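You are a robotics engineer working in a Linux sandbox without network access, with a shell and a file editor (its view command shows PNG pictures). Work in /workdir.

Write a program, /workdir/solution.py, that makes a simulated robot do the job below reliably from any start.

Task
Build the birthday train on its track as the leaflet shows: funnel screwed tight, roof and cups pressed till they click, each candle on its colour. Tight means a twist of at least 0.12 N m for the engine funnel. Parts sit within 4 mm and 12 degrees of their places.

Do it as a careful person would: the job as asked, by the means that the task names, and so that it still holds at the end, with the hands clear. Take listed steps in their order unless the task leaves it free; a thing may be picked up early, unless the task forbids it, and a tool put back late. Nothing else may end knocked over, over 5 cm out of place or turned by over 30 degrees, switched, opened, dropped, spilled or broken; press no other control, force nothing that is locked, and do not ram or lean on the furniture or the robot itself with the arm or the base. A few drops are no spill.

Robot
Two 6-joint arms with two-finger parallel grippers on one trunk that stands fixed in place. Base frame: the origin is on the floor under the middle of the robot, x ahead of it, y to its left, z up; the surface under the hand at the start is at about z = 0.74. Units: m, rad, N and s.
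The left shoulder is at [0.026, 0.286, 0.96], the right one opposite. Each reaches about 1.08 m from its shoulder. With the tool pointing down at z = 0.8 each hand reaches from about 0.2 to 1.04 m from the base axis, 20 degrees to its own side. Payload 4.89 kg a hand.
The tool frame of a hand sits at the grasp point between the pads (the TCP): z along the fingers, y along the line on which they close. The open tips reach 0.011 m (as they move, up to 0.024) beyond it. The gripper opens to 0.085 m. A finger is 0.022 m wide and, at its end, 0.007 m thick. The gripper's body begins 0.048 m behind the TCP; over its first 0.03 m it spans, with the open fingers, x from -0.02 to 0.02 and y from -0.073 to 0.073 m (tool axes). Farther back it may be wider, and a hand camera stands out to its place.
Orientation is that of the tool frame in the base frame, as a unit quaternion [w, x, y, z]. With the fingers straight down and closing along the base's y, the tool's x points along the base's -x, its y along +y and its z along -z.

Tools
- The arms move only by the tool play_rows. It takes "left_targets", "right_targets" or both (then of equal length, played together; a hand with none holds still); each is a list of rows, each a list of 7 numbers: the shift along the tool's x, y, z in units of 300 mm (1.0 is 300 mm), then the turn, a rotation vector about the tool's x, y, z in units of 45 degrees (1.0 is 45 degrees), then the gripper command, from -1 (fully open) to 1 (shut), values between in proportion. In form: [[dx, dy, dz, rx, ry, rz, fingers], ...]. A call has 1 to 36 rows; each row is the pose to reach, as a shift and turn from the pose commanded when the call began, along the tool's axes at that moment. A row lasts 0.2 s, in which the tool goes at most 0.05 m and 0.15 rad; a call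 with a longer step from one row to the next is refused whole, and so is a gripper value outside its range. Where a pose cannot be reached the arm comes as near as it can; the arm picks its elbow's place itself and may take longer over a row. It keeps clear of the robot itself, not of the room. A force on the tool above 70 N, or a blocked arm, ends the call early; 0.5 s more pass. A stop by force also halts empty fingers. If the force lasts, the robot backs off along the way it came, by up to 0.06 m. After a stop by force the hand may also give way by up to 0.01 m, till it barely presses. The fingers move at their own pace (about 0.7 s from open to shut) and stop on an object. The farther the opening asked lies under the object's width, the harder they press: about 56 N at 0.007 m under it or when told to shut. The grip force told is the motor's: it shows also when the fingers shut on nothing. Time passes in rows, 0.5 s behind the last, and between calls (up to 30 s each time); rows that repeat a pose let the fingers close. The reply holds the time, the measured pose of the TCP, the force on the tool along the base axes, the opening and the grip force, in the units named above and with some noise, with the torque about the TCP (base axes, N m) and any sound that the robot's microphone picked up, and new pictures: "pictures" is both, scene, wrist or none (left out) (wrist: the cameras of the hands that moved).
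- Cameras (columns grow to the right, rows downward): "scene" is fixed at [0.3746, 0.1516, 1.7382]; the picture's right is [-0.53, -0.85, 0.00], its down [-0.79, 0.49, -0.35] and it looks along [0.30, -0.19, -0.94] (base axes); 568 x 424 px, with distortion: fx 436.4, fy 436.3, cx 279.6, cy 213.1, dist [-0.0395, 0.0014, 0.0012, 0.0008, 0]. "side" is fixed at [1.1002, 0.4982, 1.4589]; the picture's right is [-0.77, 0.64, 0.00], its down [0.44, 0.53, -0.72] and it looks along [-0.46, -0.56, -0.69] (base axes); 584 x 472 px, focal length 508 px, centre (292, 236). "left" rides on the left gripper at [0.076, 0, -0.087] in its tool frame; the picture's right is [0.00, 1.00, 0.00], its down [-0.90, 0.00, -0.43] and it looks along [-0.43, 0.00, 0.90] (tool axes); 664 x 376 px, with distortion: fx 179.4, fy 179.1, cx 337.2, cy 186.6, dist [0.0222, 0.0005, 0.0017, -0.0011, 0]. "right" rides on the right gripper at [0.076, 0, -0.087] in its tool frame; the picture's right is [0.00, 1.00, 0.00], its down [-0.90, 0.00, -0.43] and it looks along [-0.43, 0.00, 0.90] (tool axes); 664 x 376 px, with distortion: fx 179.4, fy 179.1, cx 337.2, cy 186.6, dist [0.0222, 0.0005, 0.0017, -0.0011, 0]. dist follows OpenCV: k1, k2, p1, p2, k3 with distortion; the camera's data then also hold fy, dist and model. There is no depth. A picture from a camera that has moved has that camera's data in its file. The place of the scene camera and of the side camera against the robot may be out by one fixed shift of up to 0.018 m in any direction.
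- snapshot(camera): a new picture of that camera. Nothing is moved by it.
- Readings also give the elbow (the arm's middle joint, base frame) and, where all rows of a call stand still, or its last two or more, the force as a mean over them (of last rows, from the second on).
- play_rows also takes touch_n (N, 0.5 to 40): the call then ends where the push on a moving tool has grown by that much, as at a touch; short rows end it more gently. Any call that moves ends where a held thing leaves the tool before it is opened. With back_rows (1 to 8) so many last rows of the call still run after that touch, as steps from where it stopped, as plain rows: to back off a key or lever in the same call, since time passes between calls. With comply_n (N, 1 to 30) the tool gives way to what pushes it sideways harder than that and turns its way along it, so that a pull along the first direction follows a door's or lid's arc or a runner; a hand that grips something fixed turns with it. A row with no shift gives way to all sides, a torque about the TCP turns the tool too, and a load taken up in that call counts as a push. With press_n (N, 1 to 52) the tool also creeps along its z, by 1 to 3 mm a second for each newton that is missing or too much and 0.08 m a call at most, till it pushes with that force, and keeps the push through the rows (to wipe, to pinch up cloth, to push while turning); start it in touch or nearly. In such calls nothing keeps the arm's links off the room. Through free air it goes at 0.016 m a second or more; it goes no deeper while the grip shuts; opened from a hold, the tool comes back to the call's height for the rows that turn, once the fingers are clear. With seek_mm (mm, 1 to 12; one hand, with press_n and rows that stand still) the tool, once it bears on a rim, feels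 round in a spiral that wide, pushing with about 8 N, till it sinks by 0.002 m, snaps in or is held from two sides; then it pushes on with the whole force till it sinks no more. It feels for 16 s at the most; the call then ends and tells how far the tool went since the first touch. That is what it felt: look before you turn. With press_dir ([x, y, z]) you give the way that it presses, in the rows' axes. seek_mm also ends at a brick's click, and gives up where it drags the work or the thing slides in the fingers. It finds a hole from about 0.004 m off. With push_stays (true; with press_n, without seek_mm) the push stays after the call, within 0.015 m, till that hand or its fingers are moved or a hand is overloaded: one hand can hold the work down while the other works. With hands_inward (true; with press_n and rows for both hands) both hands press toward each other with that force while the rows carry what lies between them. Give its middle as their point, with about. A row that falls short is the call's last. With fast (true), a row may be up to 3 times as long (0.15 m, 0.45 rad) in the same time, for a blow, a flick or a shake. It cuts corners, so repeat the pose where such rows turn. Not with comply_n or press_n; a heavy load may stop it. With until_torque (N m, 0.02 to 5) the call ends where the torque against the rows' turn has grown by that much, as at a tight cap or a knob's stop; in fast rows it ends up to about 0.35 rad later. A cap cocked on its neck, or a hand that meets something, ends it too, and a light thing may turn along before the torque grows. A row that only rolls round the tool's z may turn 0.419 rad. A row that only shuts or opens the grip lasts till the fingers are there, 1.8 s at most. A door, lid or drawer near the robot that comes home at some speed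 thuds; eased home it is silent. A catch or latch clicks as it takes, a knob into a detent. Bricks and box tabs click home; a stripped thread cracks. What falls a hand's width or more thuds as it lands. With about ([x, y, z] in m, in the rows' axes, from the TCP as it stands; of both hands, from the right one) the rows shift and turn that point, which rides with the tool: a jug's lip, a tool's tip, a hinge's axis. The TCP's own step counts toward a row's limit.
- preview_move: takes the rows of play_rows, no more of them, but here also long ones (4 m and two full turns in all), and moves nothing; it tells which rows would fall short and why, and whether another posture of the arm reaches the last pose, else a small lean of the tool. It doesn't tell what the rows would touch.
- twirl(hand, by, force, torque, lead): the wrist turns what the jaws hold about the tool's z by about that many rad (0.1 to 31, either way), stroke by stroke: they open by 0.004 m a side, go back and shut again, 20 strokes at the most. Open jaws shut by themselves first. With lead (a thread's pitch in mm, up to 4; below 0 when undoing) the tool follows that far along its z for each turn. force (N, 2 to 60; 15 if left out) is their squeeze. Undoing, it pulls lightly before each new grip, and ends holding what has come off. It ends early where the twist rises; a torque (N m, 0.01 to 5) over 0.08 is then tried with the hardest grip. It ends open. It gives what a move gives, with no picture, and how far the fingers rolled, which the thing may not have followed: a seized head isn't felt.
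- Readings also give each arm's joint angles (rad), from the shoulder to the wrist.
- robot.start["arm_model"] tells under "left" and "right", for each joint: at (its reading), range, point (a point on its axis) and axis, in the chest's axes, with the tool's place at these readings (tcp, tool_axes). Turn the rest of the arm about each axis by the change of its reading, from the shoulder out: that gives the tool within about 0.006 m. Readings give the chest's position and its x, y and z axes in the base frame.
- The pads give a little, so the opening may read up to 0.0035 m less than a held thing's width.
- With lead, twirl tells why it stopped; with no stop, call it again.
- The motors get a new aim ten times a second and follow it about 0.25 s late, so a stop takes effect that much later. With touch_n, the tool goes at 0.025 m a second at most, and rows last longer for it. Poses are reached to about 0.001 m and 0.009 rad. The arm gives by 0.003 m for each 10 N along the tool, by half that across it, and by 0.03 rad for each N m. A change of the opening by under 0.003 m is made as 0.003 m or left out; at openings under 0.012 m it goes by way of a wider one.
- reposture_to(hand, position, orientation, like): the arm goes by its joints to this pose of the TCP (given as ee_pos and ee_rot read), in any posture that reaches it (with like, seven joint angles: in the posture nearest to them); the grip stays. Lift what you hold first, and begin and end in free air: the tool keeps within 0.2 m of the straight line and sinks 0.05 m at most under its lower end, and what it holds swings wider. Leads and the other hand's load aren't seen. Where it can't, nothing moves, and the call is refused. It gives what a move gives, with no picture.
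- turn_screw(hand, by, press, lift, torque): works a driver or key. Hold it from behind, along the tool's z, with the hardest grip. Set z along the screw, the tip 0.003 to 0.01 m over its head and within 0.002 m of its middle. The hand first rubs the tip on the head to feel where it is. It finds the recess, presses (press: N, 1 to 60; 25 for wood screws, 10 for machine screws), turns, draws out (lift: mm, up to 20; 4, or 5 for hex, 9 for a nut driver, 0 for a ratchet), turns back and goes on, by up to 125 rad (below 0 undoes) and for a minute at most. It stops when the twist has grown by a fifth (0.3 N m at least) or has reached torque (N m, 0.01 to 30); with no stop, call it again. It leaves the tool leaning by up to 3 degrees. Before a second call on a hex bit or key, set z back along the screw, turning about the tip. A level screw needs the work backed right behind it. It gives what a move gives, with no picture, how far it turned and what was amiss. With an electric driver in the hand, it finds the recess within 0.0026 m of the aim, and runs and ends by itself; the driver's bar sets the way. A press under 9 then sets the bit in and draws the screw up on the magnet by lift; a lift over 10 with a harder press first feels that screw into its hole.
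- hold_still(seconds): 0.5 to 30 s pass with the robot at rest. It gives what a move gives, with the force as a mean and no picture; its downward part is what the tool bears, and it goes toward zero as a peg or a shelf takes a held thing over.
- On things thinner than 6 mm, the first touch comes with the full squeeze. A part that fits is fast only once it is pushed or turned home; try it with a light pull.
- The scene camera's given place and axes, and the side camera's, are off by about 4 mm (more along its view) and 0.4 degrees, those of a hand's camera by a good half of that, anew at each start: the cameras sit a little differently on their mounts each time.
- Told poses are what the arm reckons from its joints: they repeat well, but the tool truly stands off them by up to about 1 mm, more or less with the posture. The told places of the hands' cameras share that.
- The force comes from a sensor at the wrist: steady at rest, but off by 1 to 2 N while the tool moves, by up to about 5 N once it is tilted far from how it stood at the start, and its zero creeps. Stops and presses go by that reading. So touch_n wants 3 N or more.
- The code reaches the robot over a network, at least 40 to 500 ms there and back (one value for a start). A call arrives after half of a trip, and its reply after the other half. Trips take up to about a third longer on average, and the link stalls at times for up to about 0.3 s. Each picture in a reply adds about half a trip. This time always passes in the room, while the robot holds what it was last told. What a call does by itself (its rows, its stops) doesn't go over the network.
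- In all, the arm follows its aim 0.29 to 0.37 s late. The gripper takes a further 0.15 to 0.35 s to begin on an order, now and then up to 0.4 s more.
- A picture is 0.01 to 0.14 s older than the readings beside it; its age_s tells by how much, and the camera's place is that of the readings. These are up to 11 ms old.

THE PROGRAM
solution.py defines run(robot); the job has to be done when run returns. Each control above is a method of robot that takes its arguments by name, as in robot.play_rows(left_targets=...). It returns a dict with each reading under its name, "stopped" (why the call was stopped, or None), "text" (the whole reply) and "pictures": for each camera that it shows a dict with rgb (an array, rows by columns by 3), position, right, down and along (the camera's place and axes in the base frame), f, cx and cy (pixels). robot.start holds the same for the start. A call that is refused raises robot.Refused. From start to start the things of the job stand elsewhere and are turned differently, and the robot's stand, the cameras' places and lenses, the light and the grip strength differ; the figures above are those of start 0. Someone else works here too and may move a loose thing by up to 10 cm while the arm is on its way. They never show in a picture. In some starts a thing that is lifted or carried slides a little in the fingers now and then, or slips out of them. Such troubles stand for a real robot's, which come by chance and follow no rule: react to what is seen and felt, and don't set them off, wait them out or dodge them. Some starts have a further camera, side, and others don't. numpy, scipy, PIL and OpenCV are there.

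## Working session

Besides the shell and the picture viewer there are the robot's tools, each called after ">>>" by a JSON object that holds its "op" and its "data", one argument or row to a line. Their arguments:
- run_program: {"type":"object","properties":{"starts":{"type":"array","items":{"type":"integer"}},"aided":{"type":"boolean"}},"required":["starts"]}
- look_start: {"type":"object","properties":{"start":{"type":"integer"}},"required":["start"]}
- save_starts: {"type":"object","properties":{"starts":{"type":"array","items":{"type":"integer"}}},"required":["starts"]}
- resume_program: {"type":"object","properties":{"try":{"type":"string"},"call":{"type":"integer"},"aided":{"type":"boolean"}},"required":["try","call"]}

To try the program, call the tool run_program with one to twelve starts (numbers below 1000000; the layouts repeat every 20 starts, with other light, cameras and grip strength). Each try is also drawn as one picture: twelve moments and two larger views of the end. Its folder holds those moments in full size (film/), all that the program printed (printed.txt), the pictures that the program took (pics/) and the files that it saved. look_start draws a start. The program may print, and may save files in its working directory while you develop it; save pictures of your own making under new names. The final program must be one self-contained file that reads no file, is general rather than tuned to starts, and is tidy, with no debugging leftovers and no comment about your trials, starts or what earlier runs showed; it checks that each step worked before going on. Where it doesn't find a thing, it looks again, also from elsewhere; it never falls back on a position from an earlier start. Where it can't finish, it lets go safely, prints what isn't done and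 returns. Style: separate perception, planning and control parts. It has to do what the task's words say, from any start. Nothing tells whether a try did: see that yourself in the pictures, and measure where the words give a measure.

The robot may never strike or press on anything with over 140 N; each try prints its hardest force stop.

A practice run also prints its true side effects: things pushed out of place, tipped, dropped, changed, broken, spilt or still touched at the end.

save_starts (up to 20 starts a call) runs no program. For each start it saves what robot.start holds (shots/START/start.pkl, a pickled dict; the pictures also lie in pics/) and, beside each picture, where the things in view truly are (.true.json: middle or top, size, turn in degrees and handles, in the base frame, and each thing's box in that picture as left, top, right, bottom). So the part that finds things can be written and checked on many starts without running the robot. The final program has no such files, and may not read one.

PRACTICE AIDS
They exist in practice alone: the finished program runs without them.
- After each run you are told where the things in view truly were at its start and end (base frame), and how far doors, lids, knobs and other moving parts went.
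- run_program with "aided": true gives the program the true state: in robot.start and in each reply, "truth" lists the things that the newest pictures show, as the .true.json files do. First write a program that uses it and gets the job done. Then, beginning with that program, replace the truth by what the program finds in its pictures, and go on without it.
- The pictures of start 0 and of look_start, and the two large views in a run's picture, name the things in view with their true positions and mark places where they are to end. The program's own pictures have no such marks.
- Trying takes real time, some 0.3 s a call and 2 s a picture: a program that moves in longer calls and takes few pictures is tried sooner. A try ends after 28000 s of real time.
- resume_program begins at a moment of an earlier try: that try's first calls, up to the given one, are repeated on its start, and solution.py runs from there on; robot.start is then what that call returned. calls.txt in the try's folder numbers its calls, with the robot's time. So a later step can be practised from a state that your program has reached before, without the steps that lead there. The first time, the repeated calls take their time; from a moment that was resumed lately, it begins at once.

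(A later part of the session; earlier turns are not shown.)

>>> {"op": "run_program", "data": {
  "starts": [93,104,105,106,107,108,109,110,111,112,113,114]
}}

```text
start 93: the program ran to its end; ended at 879 s after 329 calls; force stops 0; side effects: none; picture: runs/039_start93/film.png
truly, at the start (base frame, m): train track middle [0.749, -0.01, 0.759], turned -89.0 degrees; engine chassis middle [0.425, 0.289, 0.774], turned 89.0 degrees; engine boiler middle [0.668, 0.376, 0.758], turned 28.0 degrees; engine cab middle [0.677, 0.306, 0.76], turned 71.0 degrees; train wagon middle [0.48, -0.188, 0.754], turned -89.0 degrees; birthday candle middle [0.743, -0.326, 0.78], turned -92.0 degrees; train wagon middle [0.545, 0.025, 0.754], turned -10.0 degrees; birthday candle middle [0.659, -0.323, 0.78], turned -92.0 degrees; train wagon middle [0.621, -0.171, 0.754], turned -126.0 degrees; birthday candle middle [0.785, -0.328, 0.78], turned -92.0 degrees; train wagon middle [0.552, 0.254, 0.754], turned -29.0 degrees; birthday candle middle [0.701, -0.325, 0.78], turned -92.0 degrees; sun figure middle [0.755, 0.403, 0.791], turned -72.0 degrees; number figure middle [0.775, 0.341, 0.791], turned -72.0 degrees; engine funnel middle [0.636, 0.233, 0.754], turned -179.0 degrees; cab roof middle [0.58, 0.423, 0.747], turned -160.0 degrees
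truly, at the end (base frame, m): train track middle [0.75, -0.01, 0.759], turned -89.0 degrees; engine chassis middle [0.732, 0.154, 0.785], turned -88.0 degrees; engine boiler middle [0.732, 0.173, 0.791], turned -88.0 degrees; engine cab middle [0.733, 0.121, 0.793], turned 91.0 degrees; train wagon middle [0.733, 0.052, 0.765], turned -90.0 degrees; birthday candle middle [0.733, 0.051, 0.807], turned -60.0 degrees; train wagon middle [0.733, -0.029, 0.765], turned -89.0 degrees; birthday candle middle [0.733, -0.029, 0.807], turned -75.0 degrees; train wagon middle [0.734, -0.109, 0.765], turned -89.0 degrees; birthday candle middle [0.734, -0.109, 0.807], turned -74.0 degrees; train wagon middle [0.736, -0.189, 0.765], turned -89.0 degrees; birthday candle middle [0.736, -0.19, 0.807], turned -82.0 degrees; sun figure middle [0.787, 0.103, 0.797], turned -89.0 degrees; number figure middle [0.789, -0.081, 0.797], turned -89.0 degrees; engine funnel middle [0.732, 0.176, 0.817], turned 160.0 degrees; cab roof middle [0.733, 0.122, 0.821], turned -179.0 degrees
Done: the train is built

start 104: the program ran to its end; ended at 1179 s after 431 calls; force stops 0; side effects: none; picture: runs/039_start104/film.png
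truly, at the start (base frame, m): train track middle [0.842, 0.02, 0.759], turned -88.0 degrees; engine chassis middle [0.499, 0.122, 0.774], turned 106.0 degrees; engine boiler middle [0.537, 0.33, 0.758], turned 124.0 degrees; engine cab middle [0.58, 0.163, 0.76], turned -73.0 degrees; train wagon middle [0.689, -0.077, 0.754], turned -167.0 degrees; birthday candle middle [0.821, -0.339, 0.78], turned -91.0 degrees; train wagon middle [0.67, 0.162, 0.754], turned -67.0 degrees; birthday candle middle [0.738, -0.338, 0.78], turned -91.0 degrees; train wagon middle [0.498, -0.263, 0.754], turned -9.0 degrees; birthday candle middle [0.863, -0.34, 0.78], turned -91.0 degrees; train wagon middle [0.653, -0.172, 0.754], turned -180.0 degrees; birthday candle middle [0.78, -0.338, 0.78], turned -91.0 degrees; sun figure middle [0.84, 0.421, 0.791], turned -88.0 degrees; number figure middle [0.842, 0.356, 0.791], turned -88.0 degrees; engine funnel middle [0.684, 0.38, 0.754], turned 82.0 degrees; cab roof middle [0.742, 0.461, 0.747], turned -51.0 degrees
truly, at the end (base frame, m): train track middle [0.842, 0.02, 0.759], turned -88.0 degrees; engine chassis middle [0.821, 0.182, 0.785], turned -87.0 degrees; engine boiler middle [0.819, 0.201, 0.791], turned -87.0 degrees; engine cab middle [0.822, 0.15, 0.793], turned -87.0 degrees; train wagon middle [0.825, 0.08, 0.765], turned -88.0 degrees; birthday candle middle [0.825, 0.079, 0.807], turned 150.0 degrees; train wagon middle [0.827, -0.001, 0.765], turned -88.0 degrees; birthday candle middle [0.827, -0.001, 0.807], turned -74.0 degrees; train wagon middle [0.829, -0.082, 0.765], turned -87.0 degrees; birthday candle middle [0.829, -0.082, 0.807], turned -72.0 degrees; train wagon middle [0.834, -0.162,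 0.765], turned -88.0 degrees; birthday candle middle [0.834, -0.161, 0.807], turned -75.0 degrees; sun figure middle [0.877, 0.134, 0.797], turned 92.0 degrees; number figure middle [0.884, -0.05, 0.797], turned -87.0 degrees; engine funnel middle [0.82, 0.204, 0.817], turned 62.0 degrees; cab roof middle [0.822, 0.15, 0.821], turned -86.0 degrees
Setback: the boiler slipped out of the fingers
Setback: the teal wagon slipped out of the fingers
Setback: the teal wagon slipped out of the fingers
Done: the train is built

start 105: the program ran to its end; ended at 988 s after 400 calls; force stops 0; side effects: none; picture: runs/039_start105/film.png
truly, at the start (base frame, m): train track middle [0.788, -0.082, 0.759], turned -87.0 degrees; engine chassis middle [0.565, 0.091, 0.774], turned -166.0 degrees; engine boiler middle [0.714, 0.229, 0.758], turned 110.0 degrees; engine cab middle [0.673, 0.022, 0.76], turned -7.0 degrees; train wagon middle [0.67, -0.143, 0.754], turned -89.0 degrees; birthday candle middle [0.761, -0.462, 0.78], turned -111.0 degrees; train wagon middle [0.469, -0.172, 0.754], turned -89.0 degrees; birthday candle middle [0.683, -0.433, 0.78], turned -111.0 degrees; train wagon middle [0.666, -0.313, 0.754], turned -83.0 degrees; birthday candle middle [0.801, -0.477, 0.78], turned -111.0 degrees; train wagon middle [0.594, -0.017, 0.754], turned -79.0 degrees; birthday candle middle [0.722, -0.448, 0.78], turned -111.0 degrees; sun figure middle [0.966, 0.271, 0.791], turned -129.0 degrees; number figure middle [0.925, 0.221, 0.791], turned -129.0 degrees; engine funnel middle [0.503, -0.094, 0.754], turned 99.0 degrees; cab roof middle [0.753, 0.352, 0.747], turned -172.0 degrees
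truly, at the end (base frame, m): train track middle [0.788, -0.082, 0.759], turned -87.0 degrees; engine chassis middle [0.763, 0.08, 0.785], turned -86.0 degrees; engine boiler middle [0.761, 0.099, 0.791], turned -86.0 degrees; engine cab middle [0.766, 0.048, 0.793], turned 4.0 degrees; train wagon middle [0.769, -0.022, 0.765], turned -88.0 degrees; birthday candle middle [0.769, -0.022, 0.807], turned -73.0 degrees; train wagon middle [0.772, -0.103, 0.765], turned -87.0 degrees; birthday candle middle [0.772, -0.103, 0.807], turned -87.0 degrees; train wagon middle [0.776, -0.183, 0.765], turned -86.0 degrees; birthday candle middle [0.776, -0.183, 0.807], turned -94.0 degrees; train wagon middle [0.782, -0.263, 0.765], turned -87.0 degrees; birthday candle middle [0.782, -0.263, 0.807], turned -83.0 degrees; sun figure middle [0.821, 0.033, 0.797], turned 93.0 degrees; number figure middle [0.83, -0.152, 0.797], turned -87.0 degrees; engine funnel middle [0.762, 0.102, 0.817], turned 111.0 degrees; cab roof middle [0.766, 0.048, 0.821], turned -176.0 degrees
Setback: the chassis slipped out of the fingers
Done: the train is built

start 106: the program ran to its end; ended at 986 s after 381 calls; force stops 0; side effects: none; picture: runs/039_start106/film.png
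truly, at the start (base frame, m): train track middle [0.896, -0.133, 0.759], turned -90.0 degrees; engine chassis middle [0.652, 0.238, 0.774], turned -137.0 degrees; engine boiler middle [0.888, 0.304, 0.758], turned -25.0 degrees; engine cab middle [0.845, 0.149, 0.76], turned 166.0 degrees; train wagon middle [0.528, -0.107, 0.754], turned 177.0 degrees; birthday candle middle [0.859, -0.434, 0.78], turned -90.0 degrees; train wagon middle [0.75, -0.203, 0.754], turned -58.0 degrees; birthday candle middle [0.775, -0.435, 0.78], turned -90.0 degrees; train wagon middle [0.775, -0.321, 0.754], turned -88.0 degrees; birthday candle middle [0.901, -0.434, 0.78], turned -90.0 degrees; train wagon middle [0.743, 0.006, 0.754], turned -122.0 degrees; birthday candle middle [0.817, -0.435, 0.78], turned -90.0 degrees; sun figure middle [0.933, 0.223, 0.791], turned -92.0 degrees; number figure middle [0.931, 0.158, 0.791], turned -92.0 degrees; engine funnel middle [1.028, 0.22, 0.754], turned -88.0 degrees; cab roof middle [0.614, 0.117, 0.747], turned -110.0 degrees
truly, at the end (base frame, m): train track middle [0.896, -0.133, 0.759], turned -90.0 degrees; engine chassis middle [0.881, 0.03, 0.785], turned -90.0 degrees; engine boiler middle [0.881, 0.049, 0.791], turned -90.0 degrees; engine cab middle [0.882, -0.002, 0.793], turned 1.0 degrees; train wagon middle [0.88, -0.072, 0.765], turned -90.0 degrees; birthday candle middle [0.881, -0.073, 0.807], turned -66.0 degrees; train wagon middle [0.88, -0.153, 0.765], turned -90.0 degrees; birthday candle middle [0.879, -0.153, 0.807], turned -75.0 degrees; train wagon middle [0.879, -0.232, 0.765], turned -89.0 degrees; birthday candle middle [0.879, -0.232, 0.807], turned -83.0 degrees; train wagon middle [0.879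, -0.312, 0.765], turned -90.0 degrees; birthday candle middle [0.88, -0.312, 0.807], turned -75.0 degrees; sun figure middle [0.935, -0.02, 0.797], turned -90.0 degrees; number figure middle [0.936, -0.205, 0.797], turned -90.0 degrees; engine funnel middle [0.881, 0.052, 0.817], turned 155.0 degrees; cab roof middle [0.881, -0.002, 0.821], turned 88.0 degrees
Done: the train is built

start 107: the program ran to its end; ended at 838 s after 334 calls; force stops 0; side effects: none; picture: runs/039_start107/film.png
truly, at the start (base frame, m): train track middle [0.787, -0.083, 0.759], turned -92.0 degrees; engine chassis middle [0.704, 0.36, 0.774], turned 117.0 degrees; engine boiler middle [0.511, 0.201, 0.758], turned 78.0 degrees; engine cab middle [0.673, 0.248, 0.76], turned -79.0 degrees; train wagon middle [0.472, -0.173, 0.754], turned 64.0 degrees; birthday candle middle [0.735, -0.394, 0.78], turned -67.0 degrees; train wagon middle [0.499, -0.027, 0.754], turned 38.0 degrees; birthday candle middle [0.658, -0.428, 0.78], turned -67.0 degrees; train wagon middle [0.461, -0.284, 0.754], turned 18.0 degrees; birthday candle middle [0.773, -0.378, 0.78], turned -67.0 degrees; train wagon middle [0.639, 0.015, 0.754], turned -149.0 degrees; birthday candle middle [0.696, -0.411, 0.78], turned -67.0 degrees; sun figure middle [0.916, 0.292, 0.791], turned -114.0 degrees; number figure middle [0.89, 0.233, 0.791], turned -114.0 degrees; engine funnel middle [0.796, 0.204, 0.754], turned -90.0 degrees; cab roof middle [0.674, 0.109, 0.747], turned 156.0 degrees
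truly, at the end (base frame, m): train track middle [0.787, -0.083, 0.759], turned -91.0 degrees; engine chassis middle [0.776, 0.08, 0.785], turned -91.0 degrees; engine boiler middle [0.776, 0.099, 0.791], turned -90.0 degrees; engine cab middle [0.775, 0.047, 0.793], turned -91.0 degrees; train wagon middle [0.773, -0.023, 0.765], turned -92.0 degrees; birthday candle middle [0.773, -0.023, 0.807], turned -47.0 degrees; train wagon middle [0.771, -0.103, 0.765], turned -93.0 degrees; birthday candle middle [0.77, -0.102, 0.807], turned -50.0 degrees; train wagon middle [0.768, -0.183, 0.765], turned -91.0 degrees; birthday candle middle [0.768, -0.184, 0.807], turned -45.0 degrees; train wagon middle [0.765, -0.263, 0.765], turned -91.0 degrees; birthday candle middle [0.765, -0.264, 0.807], turned -55.0 degrees; sun figure middle [0.829, 0.029, 0.797], turned 89.0 degrees; number figure middle [0.824, -0.156, 0.797], turned -91.0 degrees; engine funnel middle [0.776, 0.102, 0.817], turned -115.0 degrees; cab roof middle [0.775, 0.048, 0.821], turned 179.0 degrees
Done: the train is built

start 108: the program ran to its end; ended at 1005 s after 351 calls; force stops 0; side effects: none; picture: runs/039_start108/film.png
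truly, at the start (base frame, m): train track middle [0.846, 0.025, 0.759], turned -90.0 degrees; engine chassis middle [0.531, 0.19, 0.774], turned -6.0 degrees; engine boiler middle [0.777, 0.355, 0.758], turned -6.0 degrees; engine cab middle [0.913, 0.433, 0.76], turned 26.0 degrees; train wagon middle [0.727, -0.11, 0.754], turned -79.0 degrees; birthday candle middle [0.762, -0.259, 0.78], turned -91.0 degrees; train wagon middle [0.684, 0.196, 0.754], turned 76.0 degrees; birthday candle middle [0.678, -0.257, 0.78], turned -91.0 degrees; train wagon middle [0.703, 0.078, 0.754], turned 31.0 degrees; birthday candle middle [0.804, -0.259, 0.78], turned -91.0 degrees; train wagon middle [0.589, -0.121, 0.754], turned 10.0 degrees; birthday candle middle [0.72, -0.258, 0.78], turned -91.0 degrees; sun figure middle [0.954, 0.284, 0.791], turned -71.0 degrees; number figure middle [0.975, 0.222, 0.791], turned -71.0 degrees; engine funnel middle [0.552, 0.089, 0.754], turned 78.0 degrees; cab roof middle [0.729, 0.453, 0.747], turned 172.0 degrees
truly, at the end (base frame, m): train track middle [0.846, 0.025, 0.759], turned -90.0 degrees; engine chassis middle [0.828, 0.189, 0.785], turned -90.0 degrees; engine boiler middle [0.829, 0.208, 0.791], turned -90.0 degrees; engine cab middle [0.829, 0.158, 0.793], turned 0.0 degrees; train wagon middle [0.829, 0.088, 0.765], turned -89.0 degrees; birthday candle middle [0.829, 0.088, 0.807], turned 151.0 degrees; train wagon middle [0.829, 0.009, 0.765], turned -90.0 degrees; birthday candle middle [0.829, 0.009, 0.807], turned -79.0 degrees; train wagon middle [0.831, -0.072, 0.765], turned -88.0 degrees; birthday candle middle [0.831, -0.072, 0.807], turned -72.0 degrees; train wagon middle [0.832, -0.152, 0.765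], turned -90.0 degrees; birthday candle middle [0.831, -0.152, 0.807], turned -74.0 degrees; sun figure middle [0.883, 0.139, 0.797], turned -89.0 degrees; number figure middle [0.886, -0.046, 0.797], turned -90.0 degrees; engine funnel middle [0.828, 0.211, 0.817], turned 83.0 degrees; cab roof middle [0.829, 0.157, 0.821], turned -179.0 degrees
Done: the train is built

start 109: the program ran to its end; ended at 923 s after 347 calls; force stops 0; side effects: none; picture: runs/039_start109/film.png
truly, at the start (base frame, m): train track middle [0.796, -0.083, 0.759], turned -90.0 degrees; engine chassis middle [0.632, 0.118, 0.774], turned 3.0 degrees; engine boiler middle [0.717, 0.303, 0.758], turned -26.0 degrees; engine cab middle [0.905, 0.276, 0.76], turned 75.0 degrees; train wagon middle [0.47, -0.16, 0.754], turned -138.0 degrees; birthday candle middle [0.791, -0.414, 0.78], turned -87.0 degrees; train wagon middle [0.614, -0.001, 0.754], turned 124.0 degrees; birthday candle middle [0.707, -0.418, 0.78], turned -87.0 degrees; train wagon middle [0.603, -0.317, 0.754], turned 178.0 degrees; birthday candle middle [0.833, -0.412, 0.78], turned -87.0 degrees; train wagon middle [0.491, -0.038, 0.754], turned 102.0 degrees; birthday candle middle [0.749, -0.416, 0.78], turned -87.0 degrees; sun figure middle [0.821, 0.326, 0.791], turned -74.0 degrees; number figure middle [0.838, 0.263, 0.791], turned -74.0 degrees; engine funnel middle [0.543, 0.22, 0.754], turned -121.0 degrees; cab roof middle [0.722, 0.23, 0.747], turned -66.0 degrees
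truly, at the end (base frame, m): train track middle [0.796, -0.083, 0.759], turned -90.0 degrees; engine chassis middle [0.78, 0.079, 0.785], turned -89.0 degrees; engine boiler middle [0.78, 0.098, 0.791], turned -89.0 degrees; engine cab middle [0.781, 0.047, 0.793], turned 91.0 degrees; train wagon middle [0.78, -0.023, 0.765], turned -90.0 degrees; birthday candle middle [0.78, -0.024, 0.807], turned -60.0 degrees; train wagon middle [0.78, -0.104, 0.765], turned -91.0 degrees; birthday candle middle [0.779, -0.104, 0.807], turned -58.0 degrees; train wagon middle [0.78, -0.185, 0.765], turned -89.0 degrees; birthday candle middle [0.78, -0.184, 0.807], turned -74.0 degrees; train wagon middle [0.781, -0.264, 0.765], turned -89.0 degrees; birthday candle middle [0.781, -0.264, 0.807], turned -74.0 degrees; sun figure middle [0.835, 0.03, 0.797], turned -90.0 degrees; number figure middle [0.835, -0.155, 0.797], turned -90.0 degrees; engine funnel middle [0.78, 0.101, 0.817], turned -151.0 degrees; cab roof middle [0.781, 0.047, 0.821], turned -88.0 degrees
Done: the train is built

start 110: the program ran to its end; ended at 846 s after 349 calls; force stops 0; side effects: none; picture: runs/039_start110/film.png
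truly, at the start (base frame, m): train track middle [0.746, 0.017, 0.759], turned -90.0 degrees; engine chassis middle [0.623, 0.122, 0.774], turned -95.0 degrees; engine boiler middle [0.773, 0.319, 0.758], turned 52.0 degrees; engine cab middle [0.759, 0.426, 0.76], turned -11.0 degrees; train wagon middle [0.497, -0.333, 0.754], turned 34.0 degrees; birthday candle middle [0.684, -0.314, 0.78], turned -101.0 degrees; train wagon middle [0.445, 0.134, 0.754], turned -91.0 degrees; birthday candle middle [0.602, -0.299, 0.78], turned -101.0 degrees; train wagon middle [0.587, -0.038, 0.754], turned -55.0 degrees; birthday candle middle [0.725, -0.322, 0.78], turned -101.0 degrees; train wagon middle [0.439, 0.019, 0.754], turned -75.0 degrees; birthday candle middle [0.643, -0.307, 0.78], turned -101.0 degrees; sun figure middle [0.909, 0.366, 0.791], turned -119.0 degrees; number figure middle [0.878, 0.309, 0.791], turned -119.0 degrees; engine funnel middle [0.52, 0.41, 0.754], turned -121.0 degrees; cab roof middle [0.504, 0.275, 0.747], turned -32.0 degrees
truly, at the end (base frame, m): train track middle [0.746, 0.017, 0.759], turned -90.0 degrees; engine chassis middle [0.73, 0.179, 0.785], turned -89.0 degrees; engine boiler middle [0.73, 0.198, 0.791], turned -90.0 degrees; engine cab middle [0.731, 0.147, 0.793], turned 0.0 degrees; train wagon middle [0.73, 0.076, 0.765], turned -90.0 degrees; birthday candle middle [0.731, 0.076, 0.807], turned -75.0 degrees; train wagon middle [0.73, -0.003, 0.765], turned -90.0 degrees; birthday candle middle [0.73, -0.003, 0.807], turned -89.0 degrees; train wagon middle [0.73, -0.084, 0.765], turned -90.0 degrees; birthday candle middle [0.73, -0.085, 0.807], turned -77.0 degrees; train wagon middle [0.729, -0.164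, 0.765], turned -90.0 degrees; birthday candle middle [0.729, -0.164, 0.807], turned -84.0 degrees; sun figure middle [0.786, 0.13, 0.797], turned 90.0 degrees; number figure middle [0.785, -0.055, 0.797], turned -90.0 degrees; engine funnel middle [0.73, 0.201, 0.817], turned -163.0 degrees; cab roof middle [0.731, 0.147, 0.821], turned 1.0 degrees
Setback: the cup 4 slipped out of the fingers
Done: the train is built

start 111: the program ran to its end; ended at 835 s after 348 calls; force stops 0; side effects: none; picture: runs/039_start111/film.png
truly, at the start (base frame, m): train track middle [0.846, -0.033, 0.759], turned -90.0 degrees; engine chassis middle [0.717, 0.087, 0.774], turned 117.0 degrees; engine boiler middle [0.962, 0.452, 0.758], turned -108.0 degrees; engine cab middle [0.605, 0.201, 0.76], turned -96.0 degrees; train wagon middle [0.71, -0.345, 0.754], turned 97.0 degrees; birthday candle middle [0.892, -0.406, 0.78], turned -88.0 degrees; train wagon middle [0.569, 0.092, 0.754], turned 132.0 degrees; birthday candle middle [0.808, -0.409, 0.78], turned -88.0 degrees; train wagon middle [0.579, -0.017, 0.754], turned -164.0 degrees; birthday candle middle [0.934, -0.405, 0.78], turned -88.0 degrees; train wagon middle [0.582, -0.174, 0.754], turned 76.0 degrees; birthday candle middle [0.85, -0.407, 0.78], turned -88.0 degrees; sun figure middle [0.875, 0.329, 0.791], turned -90.0 degrees; number figure middle [0.875, 0.264, 0.791], turned -90.0 degrees; engine funnel middle [0.661, 0.3, 0.754], turned 34.0 degrees; cab roof middle [0.708, 0.23, 0.747], turned 122.0 degrees
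truly, at the end (base frame, m): train track middle [0.846, -0.033, 0.759], turned -90.0 degrees; engine chassis middle [0.831, 0.13, 0.785], turned -89.0 degrees; engine boiler middle [0.831, 0.149, 0.791], turned -89.0 degrees; engine cab middle [0.831, 0.098, 0.793], turned -89.0 degrees; train wagon middle [0.83, 0.028, 0.765], turned -91.0 degrees; birthday candle middle [0.829, 0.028, 0.807], turned -60.0 degrees; train wagon middle [0.829, -0.052, 0.765], turned -90.0 degrees; birthday candle middle [0.829, -0.052, 0.807], turned -60.0 degrees; train wagon middle [0.829, -0.132, 0.765], turned -90.0 degrees; birthday candle middle [0.829, -0.132, 0.807], turned -89.0 degrees; train wagon middle [0.83, -0.212, 0.765], turned -89.0 degrees; birthday candle middle [0.83, -0.212, 0.807], turned -74.0 degrees; sun figure middle [0.885, 0.08, 0.797], turned 90.0 degrees; number figure middle [0.885, -0.106, 0.797], turned -90.0 degrees; engine funnel middle [0.83, 0.152, 0.817], turned -2.0 degrees; cab roof middle [0.831, 0.098, 0.821], turned 91.0 degrees
Setback: the pink wagon slipped out of the fingers
Done: the train is built

start 112: the program ran to its end; ended at 909 s after 324 calls; force stops 0; side effects: none; picture: runs/039_start112/film.png
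truly, at the start (base frame, m): train track middle [0.796, -0.132, 0.759], turned -90.0 degrees; engine chassis middle [0.615, 0.003, 0.774], turned -86.0 degrees; engine boiler middle [0.639, 0.169, 0.758], turned -65.0 degrees; engine cab middle [0.936, 0.184, 0.76], turned -162.0 degrees; train wagon middle [0.671, -0.15, 0.754], turned -87.0 degrees; birthday candle middle [0.822, -0.483, 0.78], turned -116.0 degrees; train wagon middle [0.512, -0.101, 0.754], turned 156.0 degrees; birthday candle middle [0.747, -0.446, 0.78], turned -116.0 degrees; train wagon middle [0.42, -0.338, 0.754], turned 136.0 degrees; birthday candle middle [0.86, -0.501, 0.78], turned -116.0 degrees; train wagon middle [0.431, 0.113, 0.754], turned -59.0 degrees; birthday candle middle [0.784, -0.464, 0.78], turned -116.0 degrees; sun figure middle [0.763, 0.261, 0.791], turned -127.0 degrees; number figure middle [0.723, 0.209, 0.791], turned -127.0 degrees; engine funnel middle [0.545, 0.061, 0.754], turned 8.0 degrees; cab roof middle [0.561, 0.232, 0.747], turned -143.0 degrees
truly, at the end (base frame, m): train track middle [0.796, -0.132, 0.759], turned -90.0 degrees; engine chassis middle [0.779, 0.031, 0.785], turned -89.0 degrees; engine boiler middle [0.778, 0.051, 0.791], turned -90.0 degrees; engine cab middle [0.78, 0.0, 0.793], turned -179.0 degrees; train wagon middle [0.778, -0.071, 0.765], turned -90.0 degrees; birthday candle middle [0.778, -0.071, 0.807], turned -90.0 degrees; train wagon middle [0.779, -0.151, 0.765], turned -89.0 degrees; birthday candle middle [0.778, -0.152, 0.807], turned -89.0 degrees; train wagon middle [0.779, -0.232, 0.765], turned -89.0 degrees; birthday candle middle [0.779, -0.232, 0.807], turned -102.0 degrees; train wagon middle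 [0.78, -0.312, 0.765], turned -90.0 degrees; birthday candle middle [0.779, -0.312, 0.807], turned -100.0 degrees; sun figure middle [0.834, -0.019, 0.797], turned 90.0 degrees; number figure middle [0.835, -0.204, 0.797], turned -90.0 degrees; engine funnel middle [0.779, 0.053, 0.817], turned 0.0 degrees; cab roof middle [0.779, -0.001, 0.821], turned -179.0 degrees
Done: the train is built

start 113: the program ran to its end; ended at 828 s after 345 calls; force stops 0; side effects: none; picture: runs/039_start113/film.png
truly, at the start (base frame, m): train track middle [0.749, -0.01, 0.759], turned -89.0 degrees; engine chassis middle [0.425, 0.289, 0.774], turned 89.0 degrees; engine boiler middle [0.668, 0.376, 0.758], turned 28.0 degrees; engine cab middle [0.677, 0.306, 0.76], turned 71.0 degrees; train wagon middle [0.48, -0.188, 0.754], turned -89.0 degrees; birthday candle middle [0.743, -0.326, 0.78], turned -92.0 degrees; train wagon middle [0.545, 0.025, 0.754], turned -10.0 degrees; birthday candle middle [0.659, -0.323, 0.78], turned -92.0 degrees; train wagon middle [0.621, -0.171, 0.754], turned -126.0 degrees; birthday candle middle [0.785, -0.328, 0.78], turned -92.0 degrees; train wagon middle [0.552, 0.254, 0.754], turned -29.0 degrees; birthday candle middle [0.701, -0.325, 0.78], turned -92.0 degrees; sun figure middle [0.755, 0.403, 0.791], turned -72.0 degrees; number figure middle [0.775, 0.341, 0.791], turned -72.0 degrees; engine funnel middle [0.636, 0.233, 0.754], turned -179.0 degrees; cab roof middle [0.58, 0.423, 0.747], turned -160.0 degrees
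truly, at the end (base frame, m): train track middle [0.749, -0.01, 0.759], turned -89.0 degrees; engine chassis middle [0.731, 0.154, 0.785], turned -89.0 degrees; engine boiler middle [0.731, 0.173, 0.791], turned -89.0 degrees; engine cab middle [0.732, 0.122, 0.793], turned 91.0 degrees; train wagon middle [0.732, 0.052, 0.765], turned -90.0 degrees; birthday candle middle [0.731, 0.051, 0.807], turned -60.0 degrees; train wagon middle [0.732, -0.029, 0.765], turned -89.0 degrees; birthday candle middle [0.732, -0.03, 0.807], turned -71.0 degrees; train wagon middle [0.733, -0.11, 0.765], turned -89.0 degrees; birthday candle middle [0.733, -0.11, 0.807], turned -74.0 degrees; train wagon middle [0.735, -0.191, 0.765], turned -88.0 degrees; birthday candle middle [0.735, -0.191, 0.807], turned -89.0 degrees; sun figure middle [0.787, 0.104, 0.797], turned -90.0 degrees; number figure middle [0.789, -0.082, 0.797], turned -90.0 degrees; engine funnel middle [0.731, 0.175, 0.817], turned 158.0 degrees; cab roof middle [0.732, 0.121, 0.821], turned -179.0 degrees
Done: the train is built

start 114: the program ran to its end; ended at 1433 s after 488 calls; force stops 0; side effects: none; picture: runs/039_start114/film.png
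truly, at the start (base frame, m): train track middle [0.89, -0.158, 0.759], turned -91.0 degrees; engine chassis middle [0.792, 0.357, 0.774], turned -130.0 degrees; engine boiler middle [0.564, 0.181, 0.758], turned -106.0 degrees; engine cab middle [0.648, 0.194, 0.76], turned 108.0 degrees; train wagon middle [1.082, -0.406, 0.754], turned 21.0 degrees; birthday candle middle [0.811, -0.446, 0.78], turned -91.0 degrees; train wagon middle [0.584, -0.08, 0.754], turned -4.0 degrees; birthday candle middle [0.727, -0.445, 0.78], turned -91.0 degrees; train wagon middle [0.676, -0.273, 0.754], turned -84.0 degrees; birthday candle middle [0.853, -0.446, 0.78], turned -91.0 degrees; train wagon middle [0.721, -0.02, 0.754], turned 10.0 degrees; birthday candle middle [0.769, -0.445, 0.78], turned -91.0 degrees; sun figure middle [0.909, 0.21, 0.791], turned -77.0 degrees; number figure middle [0.924, 0.147, 0.791], turned -77.0 degrees; engine funnel middle [0.772, 0.171, 0.754], turned 47.0 degrees; cab roof middle [0.897, 0.305, 0.747], turned -97.0 degrees
truly, at the end (base frame, m): train track middle [0.89, -0.158, 0.759], turned -91.0 degrees; engine chassis middle [0.876, 0.006, 0.785], turned -91.0 degrees; engine boiler middle [0.876, 0.026, 0.791], turned -91.0 degrees; engine cab middle [0.876, -0.026, 0.793], turned 180.0 degrees; train wagon middle [0.874, -0.095, 0.765], turned -91.0 degrees; birthday candle middle [0.873, -0.095, 0.807], turned -64.0 degrees; train wagon middle [0.873, -0.176, 0.765], turned -91.0 degrees; birthday candle middle [0.872, -0.176, 0.807], turned -75.0 degrees; train wagon middle [0.872, -0.257, 0.765], turned -91.0 degrees; birthday candle middle [0.871, -0.257, 0.807], turned -83.0 degrees; train wagon middle [0.871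, -0.337, 0.765], turned -90.0 degrees; birthday candle middle [0.87, -0.337, 0.807], turned -81.0 degrees; sun figure middle [0.931, -0.045, 0.797], turned -91.0 degrees; number figure middle [0.928, -0.231, 0.797], turned -90.0 degrees; engine funnel middle [0.876, 0.028, 0.817], turned 19.0 degrees; cab roof middle [0.876, -0.026, 0.821], turned 0.0 degrees
Setback: the cup 4 is not where it was
Setback: the sun does not sit well in the fingers
Done: the train is built
```

```bash
cd /workdir && sed -n 1,100p src/b_shapes.py; sed -n 135,198p src/b_shapes.py
```

```text
# Every part has its origin at the bottom, with x toward the rear of the train.

def running_gear(half_length, axles, colour):
    """Wheels, the eye in front and the pin behind."""
    end = half_length + 12
    tongue = np.vstack([arc((-end, 0), 7.4, 90, 270, 9), [(-half_length, -7.4), (-half_length, 7.4)]])
    pieces = [prism(tongue, 15.3, 20.7, "wood", smooth=True),
              lathe([(3.9, 15.3), (3.9, 20.7)], HOLE, (-end, 0), sides=16),
              box(half_length, end + 6.9, -6.8, 6.8, 8, 13.5, "wood"),
              lathe([(3, 13.5), (3, 25.4), (1.7, 26.9)], "wood", (end, 0), sides=12)]
    for x, s in itertools.product(axles, (-1, 1)):
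        rim = [(9.7, s * 18.9), (10.4, s * 19.7), (10.4, s * 22.7), (9.7, s * 23.5)]
        pieces += [lathe(rim, colour, (x, 10.5), "y", 16),
                   lathe([(3, s * 17), (3, s * 24.5)], "wood", (x, 10.5), "y", 8)]
    return pieces


def wagon_pieces(colour):
    return [box(-28, 28, -17, 17, 8, 28, colour),
            lathe([(9.2, 17), (9.2, 28)], HOLE)] + running_gear(28, (-16, 16), "white")


def chassis_pieces():
    return [box(-49.7, 49.7, -16.7, 16.7, 8.8, 21.7, "black"),
            square_post([(5.1, 21.7), (5.1, 49.6), (3.6, 51.6)], "wood", -22),
            lathe([(3, 51.6), (3, 61.4)], "steel", (-22, 0), sides=12),
            square_post([(5.1, 21.7), (5.1, 59.3), (3.6, 61.3)], "wood", 32),
            lathe([(3, 61.3), (3, 67), (2.2, 68)], "wood", (32, 0), sides=12),
            ] + running_gear(50, (-34, 0, 34), "red")


def boiler_pieces():
    barrel = np.vstack([arc((0, 15.15), 16.45, -67, 67, 9), arc((0, 15.15), 16.45, 113, 247, 9)])
    return [prism(barrel, -27.7, 34.7, "red", "x", True),
            square_post([(5.3, 0), (5.3, 30.3)], HOLE),
            lathe([(5.45, 30.3), (5.45, 34.8), (2.45, 37.8)], "brass", (24, 0), sides=16),
            lathe([(7.8, -29.8), (7.8, -27.7)], "brass", (0, 15.15), "x", 16)]


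def cab_pieces():
    window = rounded_rectangle(-8.1, 8.1, 18.4, 34.8, 2.5)
    return [prism(rounded_rectangle(-16.9, 16.9, -16.9, 16.9, 1.5), 0, 40.1, "blue", smooth=True),
            square_post([(5.35, 0), (5.35, 40.1)], HOLE),
            ] + [prism(window, s * 16, s * 17, "cream", axis, True) for axis in "xy" for s in (-1, 1)]


def roof_pieces():
    return [prism(rounded_rectangle(-21, 21, -21, 21, 1.5), 0, 8, "red", smooth=True),
            square_post([(20.5, 8), (13.5, 15)], "red"),
            lathe([(3.4, 0), (3.4, 7.5)], HOLE, sides=12)]


def funnel_pieces():
    return [lathe([(8.85, 0), (8.85, 12.4)], "black"),
            lathe([(8.85, 12.4), (12.7, 21.5), (12.7, 29.25)], "black")]


def cup_pieces():
    return [lathe([(7.75, 0), (8.75, 1), (8.75, 10.8)], "brass"),
            lathe([(13.5, 10.8), (13.5, 18.65)], "brass"),
            lathe([(6.7, 3), (6.7, 18.65)], HOLE), lathe([(6.7, 18.3), (7.05, 18.65)], HOLE)]


def candle_pieces(colour):
    return [lathe([(5.1, 0), (5.9, 0.8), (5.9, 63.6), (1.5, 70)], colour, sides=16)]


def sun_pieces():
    middle = (0, 66.3)
    tips, dips = arc(middle, 25.6, 90, 450, 11), arc(middle, 18.8, 72, 432, 11)
    outlines = [rectangle(-9.85, 9.85, 0, 60)] + [[middle, dips[k], tips[k], dips[k + 1]] for k in range(10)]
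    return [prism(outline, -3.8, 3.8, "orange", "y") for outline in outlines]


def number_pieces():
    outlines = [rectangle(-9.65, 9.65, 0, 30), rectangle(-0.9, 9.65, 30, 92), rectangle(-28.85, 18.6, 44.55, 54),
                [(-28.85, 54), (-18.1, 54), (-0.9, 79.8), (-0.9, 92), (-4, 92)]]
    return [prism(outline, -3.7, 3.7, "green", "y") for outline in outlines]


TRACK_SLOTS = [(110.8, 54.9, 11), (300.7, 54.9, 11)]
CANDLE_HOLES = [(x, 0, 5) for x in (-63, -21, 21, 63)]
FIGURE_HOLES = [(x, 0, 5) for x in (-35, 35)]


def track_pieces():
    """The origin is under the buffer's pin."""
    strips = [(-37.45, -24.6, "wood"), (-24.6, -17.1, "groove"), (-17.1, 17.1, "wood"),
              (17.1, 24.6, "groove"), (24.6, 69.8, "wood")]
    return [box(-14, 462, y0, y1, 0, 13.95, material) for y0, y1, material in strips] + [
        box(-14, 462, 39.8, 69.8, 13.95, 25, "maple"),
        box(-11.6, 6.5, -9.75, 9.75, 13.95, 25, "red"),
        lathe([(3, 25), (3, 36.6), (1.7, 38.1)], "wood", sides=12),
    ] + [box(x - 10.3, x + 10.3, y - 4.3, y + 4.3, z, 25, HOLE) for x, y, z in TRACK_SLOTS]


def candle_rack_pieces():
    return [prism(rounded_rectangle(-84.6, 84.6, -21.9, 21.9, 3), 0, 23, "wood", smooth=True)] + [
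    axis: str
    width: float
    depth: float
    penalty: float = 0.0


class Kind:
    """What all things of one sort share; `turns` is the order of their symmetry about z."""

    def __init__(self, pieces, colour, turns=1, grips=(), falls=(), coupling=0):
        self.coupling = coupling * MM
        self.solid, self.colour, self.turns, self.grips = Solid(pieces), colour, turns, grips
        coloured = np.vstack([piece.rings.reshape(-1, 3) for piece in pieces if piece.material == colour])
        self.heart = (coloured.min(0) + coloured.max(0)) / 2
        self.symmetries = [pose(rotation=turn_z(2 * np.pi * k / turns)) for k in range(turns)]
        self.facings = [np.eye(4)] + [pose(rotation=turn_z(np.pi))] * (turns == 1)
        self.rests = [np.eye(4)] + [self.solid.resting_on(down) for down in falls]

    def settled(self, T, tolerance=3 * MM):
        """A pose that is nearly one of the rests on the table, made exactly so; any other is left as it is."""
        ups = [(T @ twin)[:3, :3] @ rest[2, :3] for twin in self.symmetries for rest in self.rests]
        up = max(ups, key=lambda up: up[2])
        level = nudged(T, np.r_[0, 0, 0, np.cross(up, UP)], apply(T, self.solid.centre))
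        height = lowest(self.solid, level) - TABLE_Z
        return raised(level, -height) if up[2] > np.cos(9 * DEG) and abs(height) < tolerance else T


ROUND = 24
THIN = 10 * MM
SIDES, ENDS, TOP = [(0, 1, 0), (0, -1, 0)], [(1, 0, 0), (-1, 0, 0)], [(0, 0, 1)]
WAGON_COLOURS = ("pink", "teal", "yellow", "purple")

TRACK = Kind(track_pieces(), "wood")
LEAFLET = Kind(leaflet_pieces(), "paper")
LEAFLET_PRINTS = Solid(print_pieces())
CANDLE_RACK = Kind(candle_rack_pieces(), "wood", 2)
FIGURE_RACK = Kind(figure_rack_pieces(), "wood", 2)
CHASSIS_GRIPS = [Grip((0, 0, 15), "y", 47, 5)] + [
    Grip(post, axis, 10.2, 8, 2) for post in ((-22, 0, 38), (32, 0, 46)) for axis in "xy"]
BOILER_GRIPS = [Grip((3, 0, 15), "y", 33, 7), Grip((2.7, 0, 15), "x", 64, 7, 1.5)] + [
    Grip((x, 0, 15), "y", 33, 7, 2) for x in (-17, 24)]
WAGON_GRIPS = [Grip((0, 0, 15), "y", 47, 5), Grip((0, 0, 25), "y", 34, 2, 2)] + [
    Grip((0, y, z), "x", 56, 2, 3) for y in (-15, 15) for z in (11, 25)]
CAB_GRIPS = [Grip((0, 0, 28), "y", 34, 9), Grip((0, 0, 15), "y", 34, 6, 1.5)]
ROOF_GRIPS = [Grip((0, 0, 5), "y", 42, 2.5), Grip((0, 0, 5), "y", 42, 0.8, 1)]
FUNNEL_GRIPS = [Grip((0, 0, 25), "y", 25.6, 8), Grip((0, 0, 6), "y", 17.7, 4, 2)]
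CUP_GRIPS = [Grip((0, 0, 15), "y", 27, 2), Grip((0, 0, 5), "y", 17.5, 3, 2)]
CANDLE_GRIPS = [Grip((0, 0, 52), "y", 12, 8)]
SUN_GRIPS = [Grip((0, 0, 70), "y", 8, 8), Grip((0, 0, 66), "x", 48.7, 11, 1.5), Grip((0, 0, 45), "y", 8, 5, 3)] + [
    Grip((0, 1.3, z), "x", 19.7, 2, 4) for z in (12, 30)]
NUMBER_GRIPS = [Grip((2, 0, 74), "y", 8, 8), Grip((-5.1, 0, 49), "x", 47.5, 7, 2.5)] + [
    Grip((x, 0, z), "y", 8, 4, 3) for x, z in ((-15, 54), (4, 52))] + [
    Grip((x, y, z), "x", width, 2, 4) for x, z, width in ((0, 15, 19.3), (-5.1, 49, 47.5)) for y in (-1.3, 1.3)]

CHASSIS = Kind(chassis_pieces(), "black", 1, CHASSIS_GRIPS, SIDES, 62)
BOILER = Kind(boiler_pieces(), "red", 1, BOILER_GRIPS, SIDES + ENDS + TOP)
CAB = Kind(cab_pieces(), "blue", 4, CAB_GRIPS, ENDS[:1] + TOP)
ROOF = Kind(roof_pieces(), "red", 4, ROOF_GRIPS, ENDS[:1] + TOP)
FUNNEL = Kind(funnel_pieces(), "black", ROUND, FUNNEL_GRIPS, ENDS[:1] + TOP)
CUP = Kind(cup_pieces(), "brass", ROUND, CUP_GRIPS, [(1, 0, 0), (1, 0, 0.4)] + TOP)
SUN = Kind(sun_pieces(), "orange", 2, SUN_GRIPS, SIDES[:1])
NUMBER = Kind(number_pieces(), "green", 1, NUMBER_GRIPS, SIDES)
WAGONS = {colour: Kind(wagon_pieces(colour), colour, 1, WAGON_GRIPS, SIDES + TOP, 40) for colour in WAGON_COLOURS}
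CANDLES = {colour: Kind(candle_pieces(colour), colour, ROUND, CANDLE_GRIPS, ENDS[:1]) for colour in WAGON_COLOURS}
```

```bash
cd /workdir && grep -n -i -B6 -A14 "setback:" runs/039_start114/log.txt | cut -c1-260
```

```text
131-  pressed (-0.48 0.25 0.04)(-0.11 -0.23 0.07) F (-2.5 -0.4 11.2) M [-0.03, 0.09, 0.01] gap 0.0 
132-  pressed (-0.48 0.25 -0.06)(-0.23 -0.23 0.07) F (-2.5 -0.2 21.4) M [-0.01, 0.08, 0.0] gap 0.0 
133-  pressed (-0.38 0.25 -0.16)(-0.23 -0.46 0.19) F (-2.8 0.0 29.6) M [0.0, 0.11, 0.01] gap 0.0 
134-  pressed (-0.38 0.25 -1.06)(-0.23 -0.46 0.19) F (-2.0 0.3 36.4) M [0.0, 0.17, 0.01] gap 0.0 heard: snap
135-  t 778.0 cpu 98 call 254
136--- cup 4 seen False *m0.00(-0.00 0.00 -0.00)(-0.00 -0.00 -0.00) m0.00 m0.00 (0.754 -0.272 0.740)
137:Setback: the cup 4 is not where it was
138-  SETBACK call 256 t 782.5 [('left', None, '(0.421 0.519 1.071)', 0.0507, 0.05), ('right', None, '(0.753 -0.271 0.801)', 0.0449, 0.045)] 
139-    spot (0.861 -0.288 0.771) 0.061
140-    spot (0.904 -0.216 0.764) 0.032
141-    spot (0.861 -0.222 0.768) 0.025
142-    spot (0.907 -0.296 0.763) 0.025
143-    spot (0.868 -0.289 0.769) 0.062
144-  anyhow cup 4 5 1.03/0.47 up-0.20 0.87/0.38 up-0.45 0.75/0.31 up0.43 0.74/0.28 up0.11 0.68/0.21 up-0.29 (0.865 -0.274 0.768) cpu 112
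145-    spot (0.880 -0.219 0.765) 0.017
146-  anyhow cup 4 5 0.84/0.39 up0.34 0.80/0.33 up-0.11 0.78/0.30 up-0.83 0.70/0.24 up0.15 0.66/0.23 up-0.58 (0.872 -0.221 0.768) cpu 124
147-    spot (0.905 -0.227 0.765) 0.024
148-  anyhow cup 4 5 0.79/0.29 up-0.85 0.78/0.32 up-0.57 0.77/0.27 up-0.85 0.75/0.30 up-0.59 0.75/0.26 up-0.82 (0.902 -0.219 0.761) cpu 137
149-    spot (0.876 -0.291 0.768) 0.031
150-  anyhow cup 4 5 0.79/0.26 up-0.08 0.75/0.32 up-0.87 0.74/0.26 up-0.39 0.62/0.22 up-0.63 0.60/0.25 up-0.82 (0.880 -0.275 0.772) cpu 150
151-    spot (0.756 0.104 0.754) 0.582
--
205-  felt (0.02 -0.55 -1.04)(0.16 -0.05 0.35) F (0.1 0.4 0.4) M [-0.04, -0.01, 0.02] gap 8.2 stopped in row 16 (right hand): touch
206-  placed number m0.88  (0.70 0.31 0.01)(0.86 -0.50 -1.20) 
207-  t 1282.9 cpu 177 call 432
208--- sun seen True m0.85 *m0.85(0.47 1.17 0.11)(0.03 -0.04 -0.93) (0.908 0.209 0.745)
209-  grip left x tilt 30 gap 49.1 F (0.0 2.0 0.2) N 38.9 
210-  inhand *m0.13(-0.01 0.07 -0.01)(0.09 -0.00 0.05) m0.27(-5.84 -0.01 10.26)(0.01 0.00 -0.02) m0.25(-4.25 -0.01 4.32)(-0.00 -3.55 -0.00) gap 49.1
211:Setback: the sun does not sit well in the fingers
212-  SETBACK call 442 t 1309.4 [('left', 'sun', '(0.926 -0.045 0.857)', 0.0491, 0.039700000000000006), ('right', None, '(0.419 -0.519 1.069)', 0.016, 0.016)] 
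213-    spot (0.911 0.210 0.786) 0.279
214--- sun seen True *m0.79(0.07 -0.20 0.13)(0.02 -0.05 -0.06) m0.78 (0.907 0.209 0.745)
215-  grip left x tilt 30 gap 49.1 F (-0.8 1.6 0.2) N 38.8 
216-  inhand *m0.55(0.01 0.14 -0.01)(0.26 -0.02 0.07) m0.55(0.15 0.15 -0.21)(0.27 -0.03 0.07) m0.51(-1.30 0.15 2.79)(0.26 1.18 0.04) gap 49.1
217-  target True m0.88(-0.93 -0.06 -0.09)(-0.01 -0.02 0.08)
218-  felt (-0.12 0.34 11.93)(-0.06 -0.27 -0.13) F (-1.0 2.1 0.4) M [-0.25, -0.15, -0.11] gap 49.1 stopped in row 11 (left hand): touch
219-  felt (-0.22 0.34 11.93)(-0.06 -0.27 -0.13) F (-0.5 2.0 0.7) M [-0.24, -0.1, -0.11] gap 49.1 stopped in row 3 (left hand): touch
220-  sought (-0.22 0.24 11.93)(-0.06 -0.27 -0.13) F (-1.1 2.1 9.1) M [-0.09, -0.13, -0.08] gap 49.1 
221-  felt (-0.22 0.24 11.93)(0.05 -0.27 -0.10) F (-0.6 1.6 0.4) M [-0.2, -0.14, -0.09] gap 49.1 stopped in row 4 (left hand): touch
222-  felt (0.06 0.04 11.93)(-0.06 0.10 0.34) F (-0.5 1.2 1.2) M [-0.14, -0.04, -0.05] gap 49.1 stopped in row 11 (left hand): touch
223-  felt (-0.14 -0.06 11.93)(-0.03 -0.04 0.23) F (-0.2 1.6 0.6) M [-0.18, -0.09, -0.07] gap 49.1 stopped in row 4 (left hand): touch
224-  sought (-0.44 -0.16 11.83)(0.08 -0.38 -0.21) F (-2.1 2.7 8.3) M [-0.13, 0.04, -0.09] gap 49.1 
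225-  felt (-0.14 -0.36 11.83)(0.19 -0.41 -0.18) F (-1.0 1.5 0.1) M [-0.16, -0.18, -0.05] gap 49.1 stopped in row 3 (left hand): touch
```

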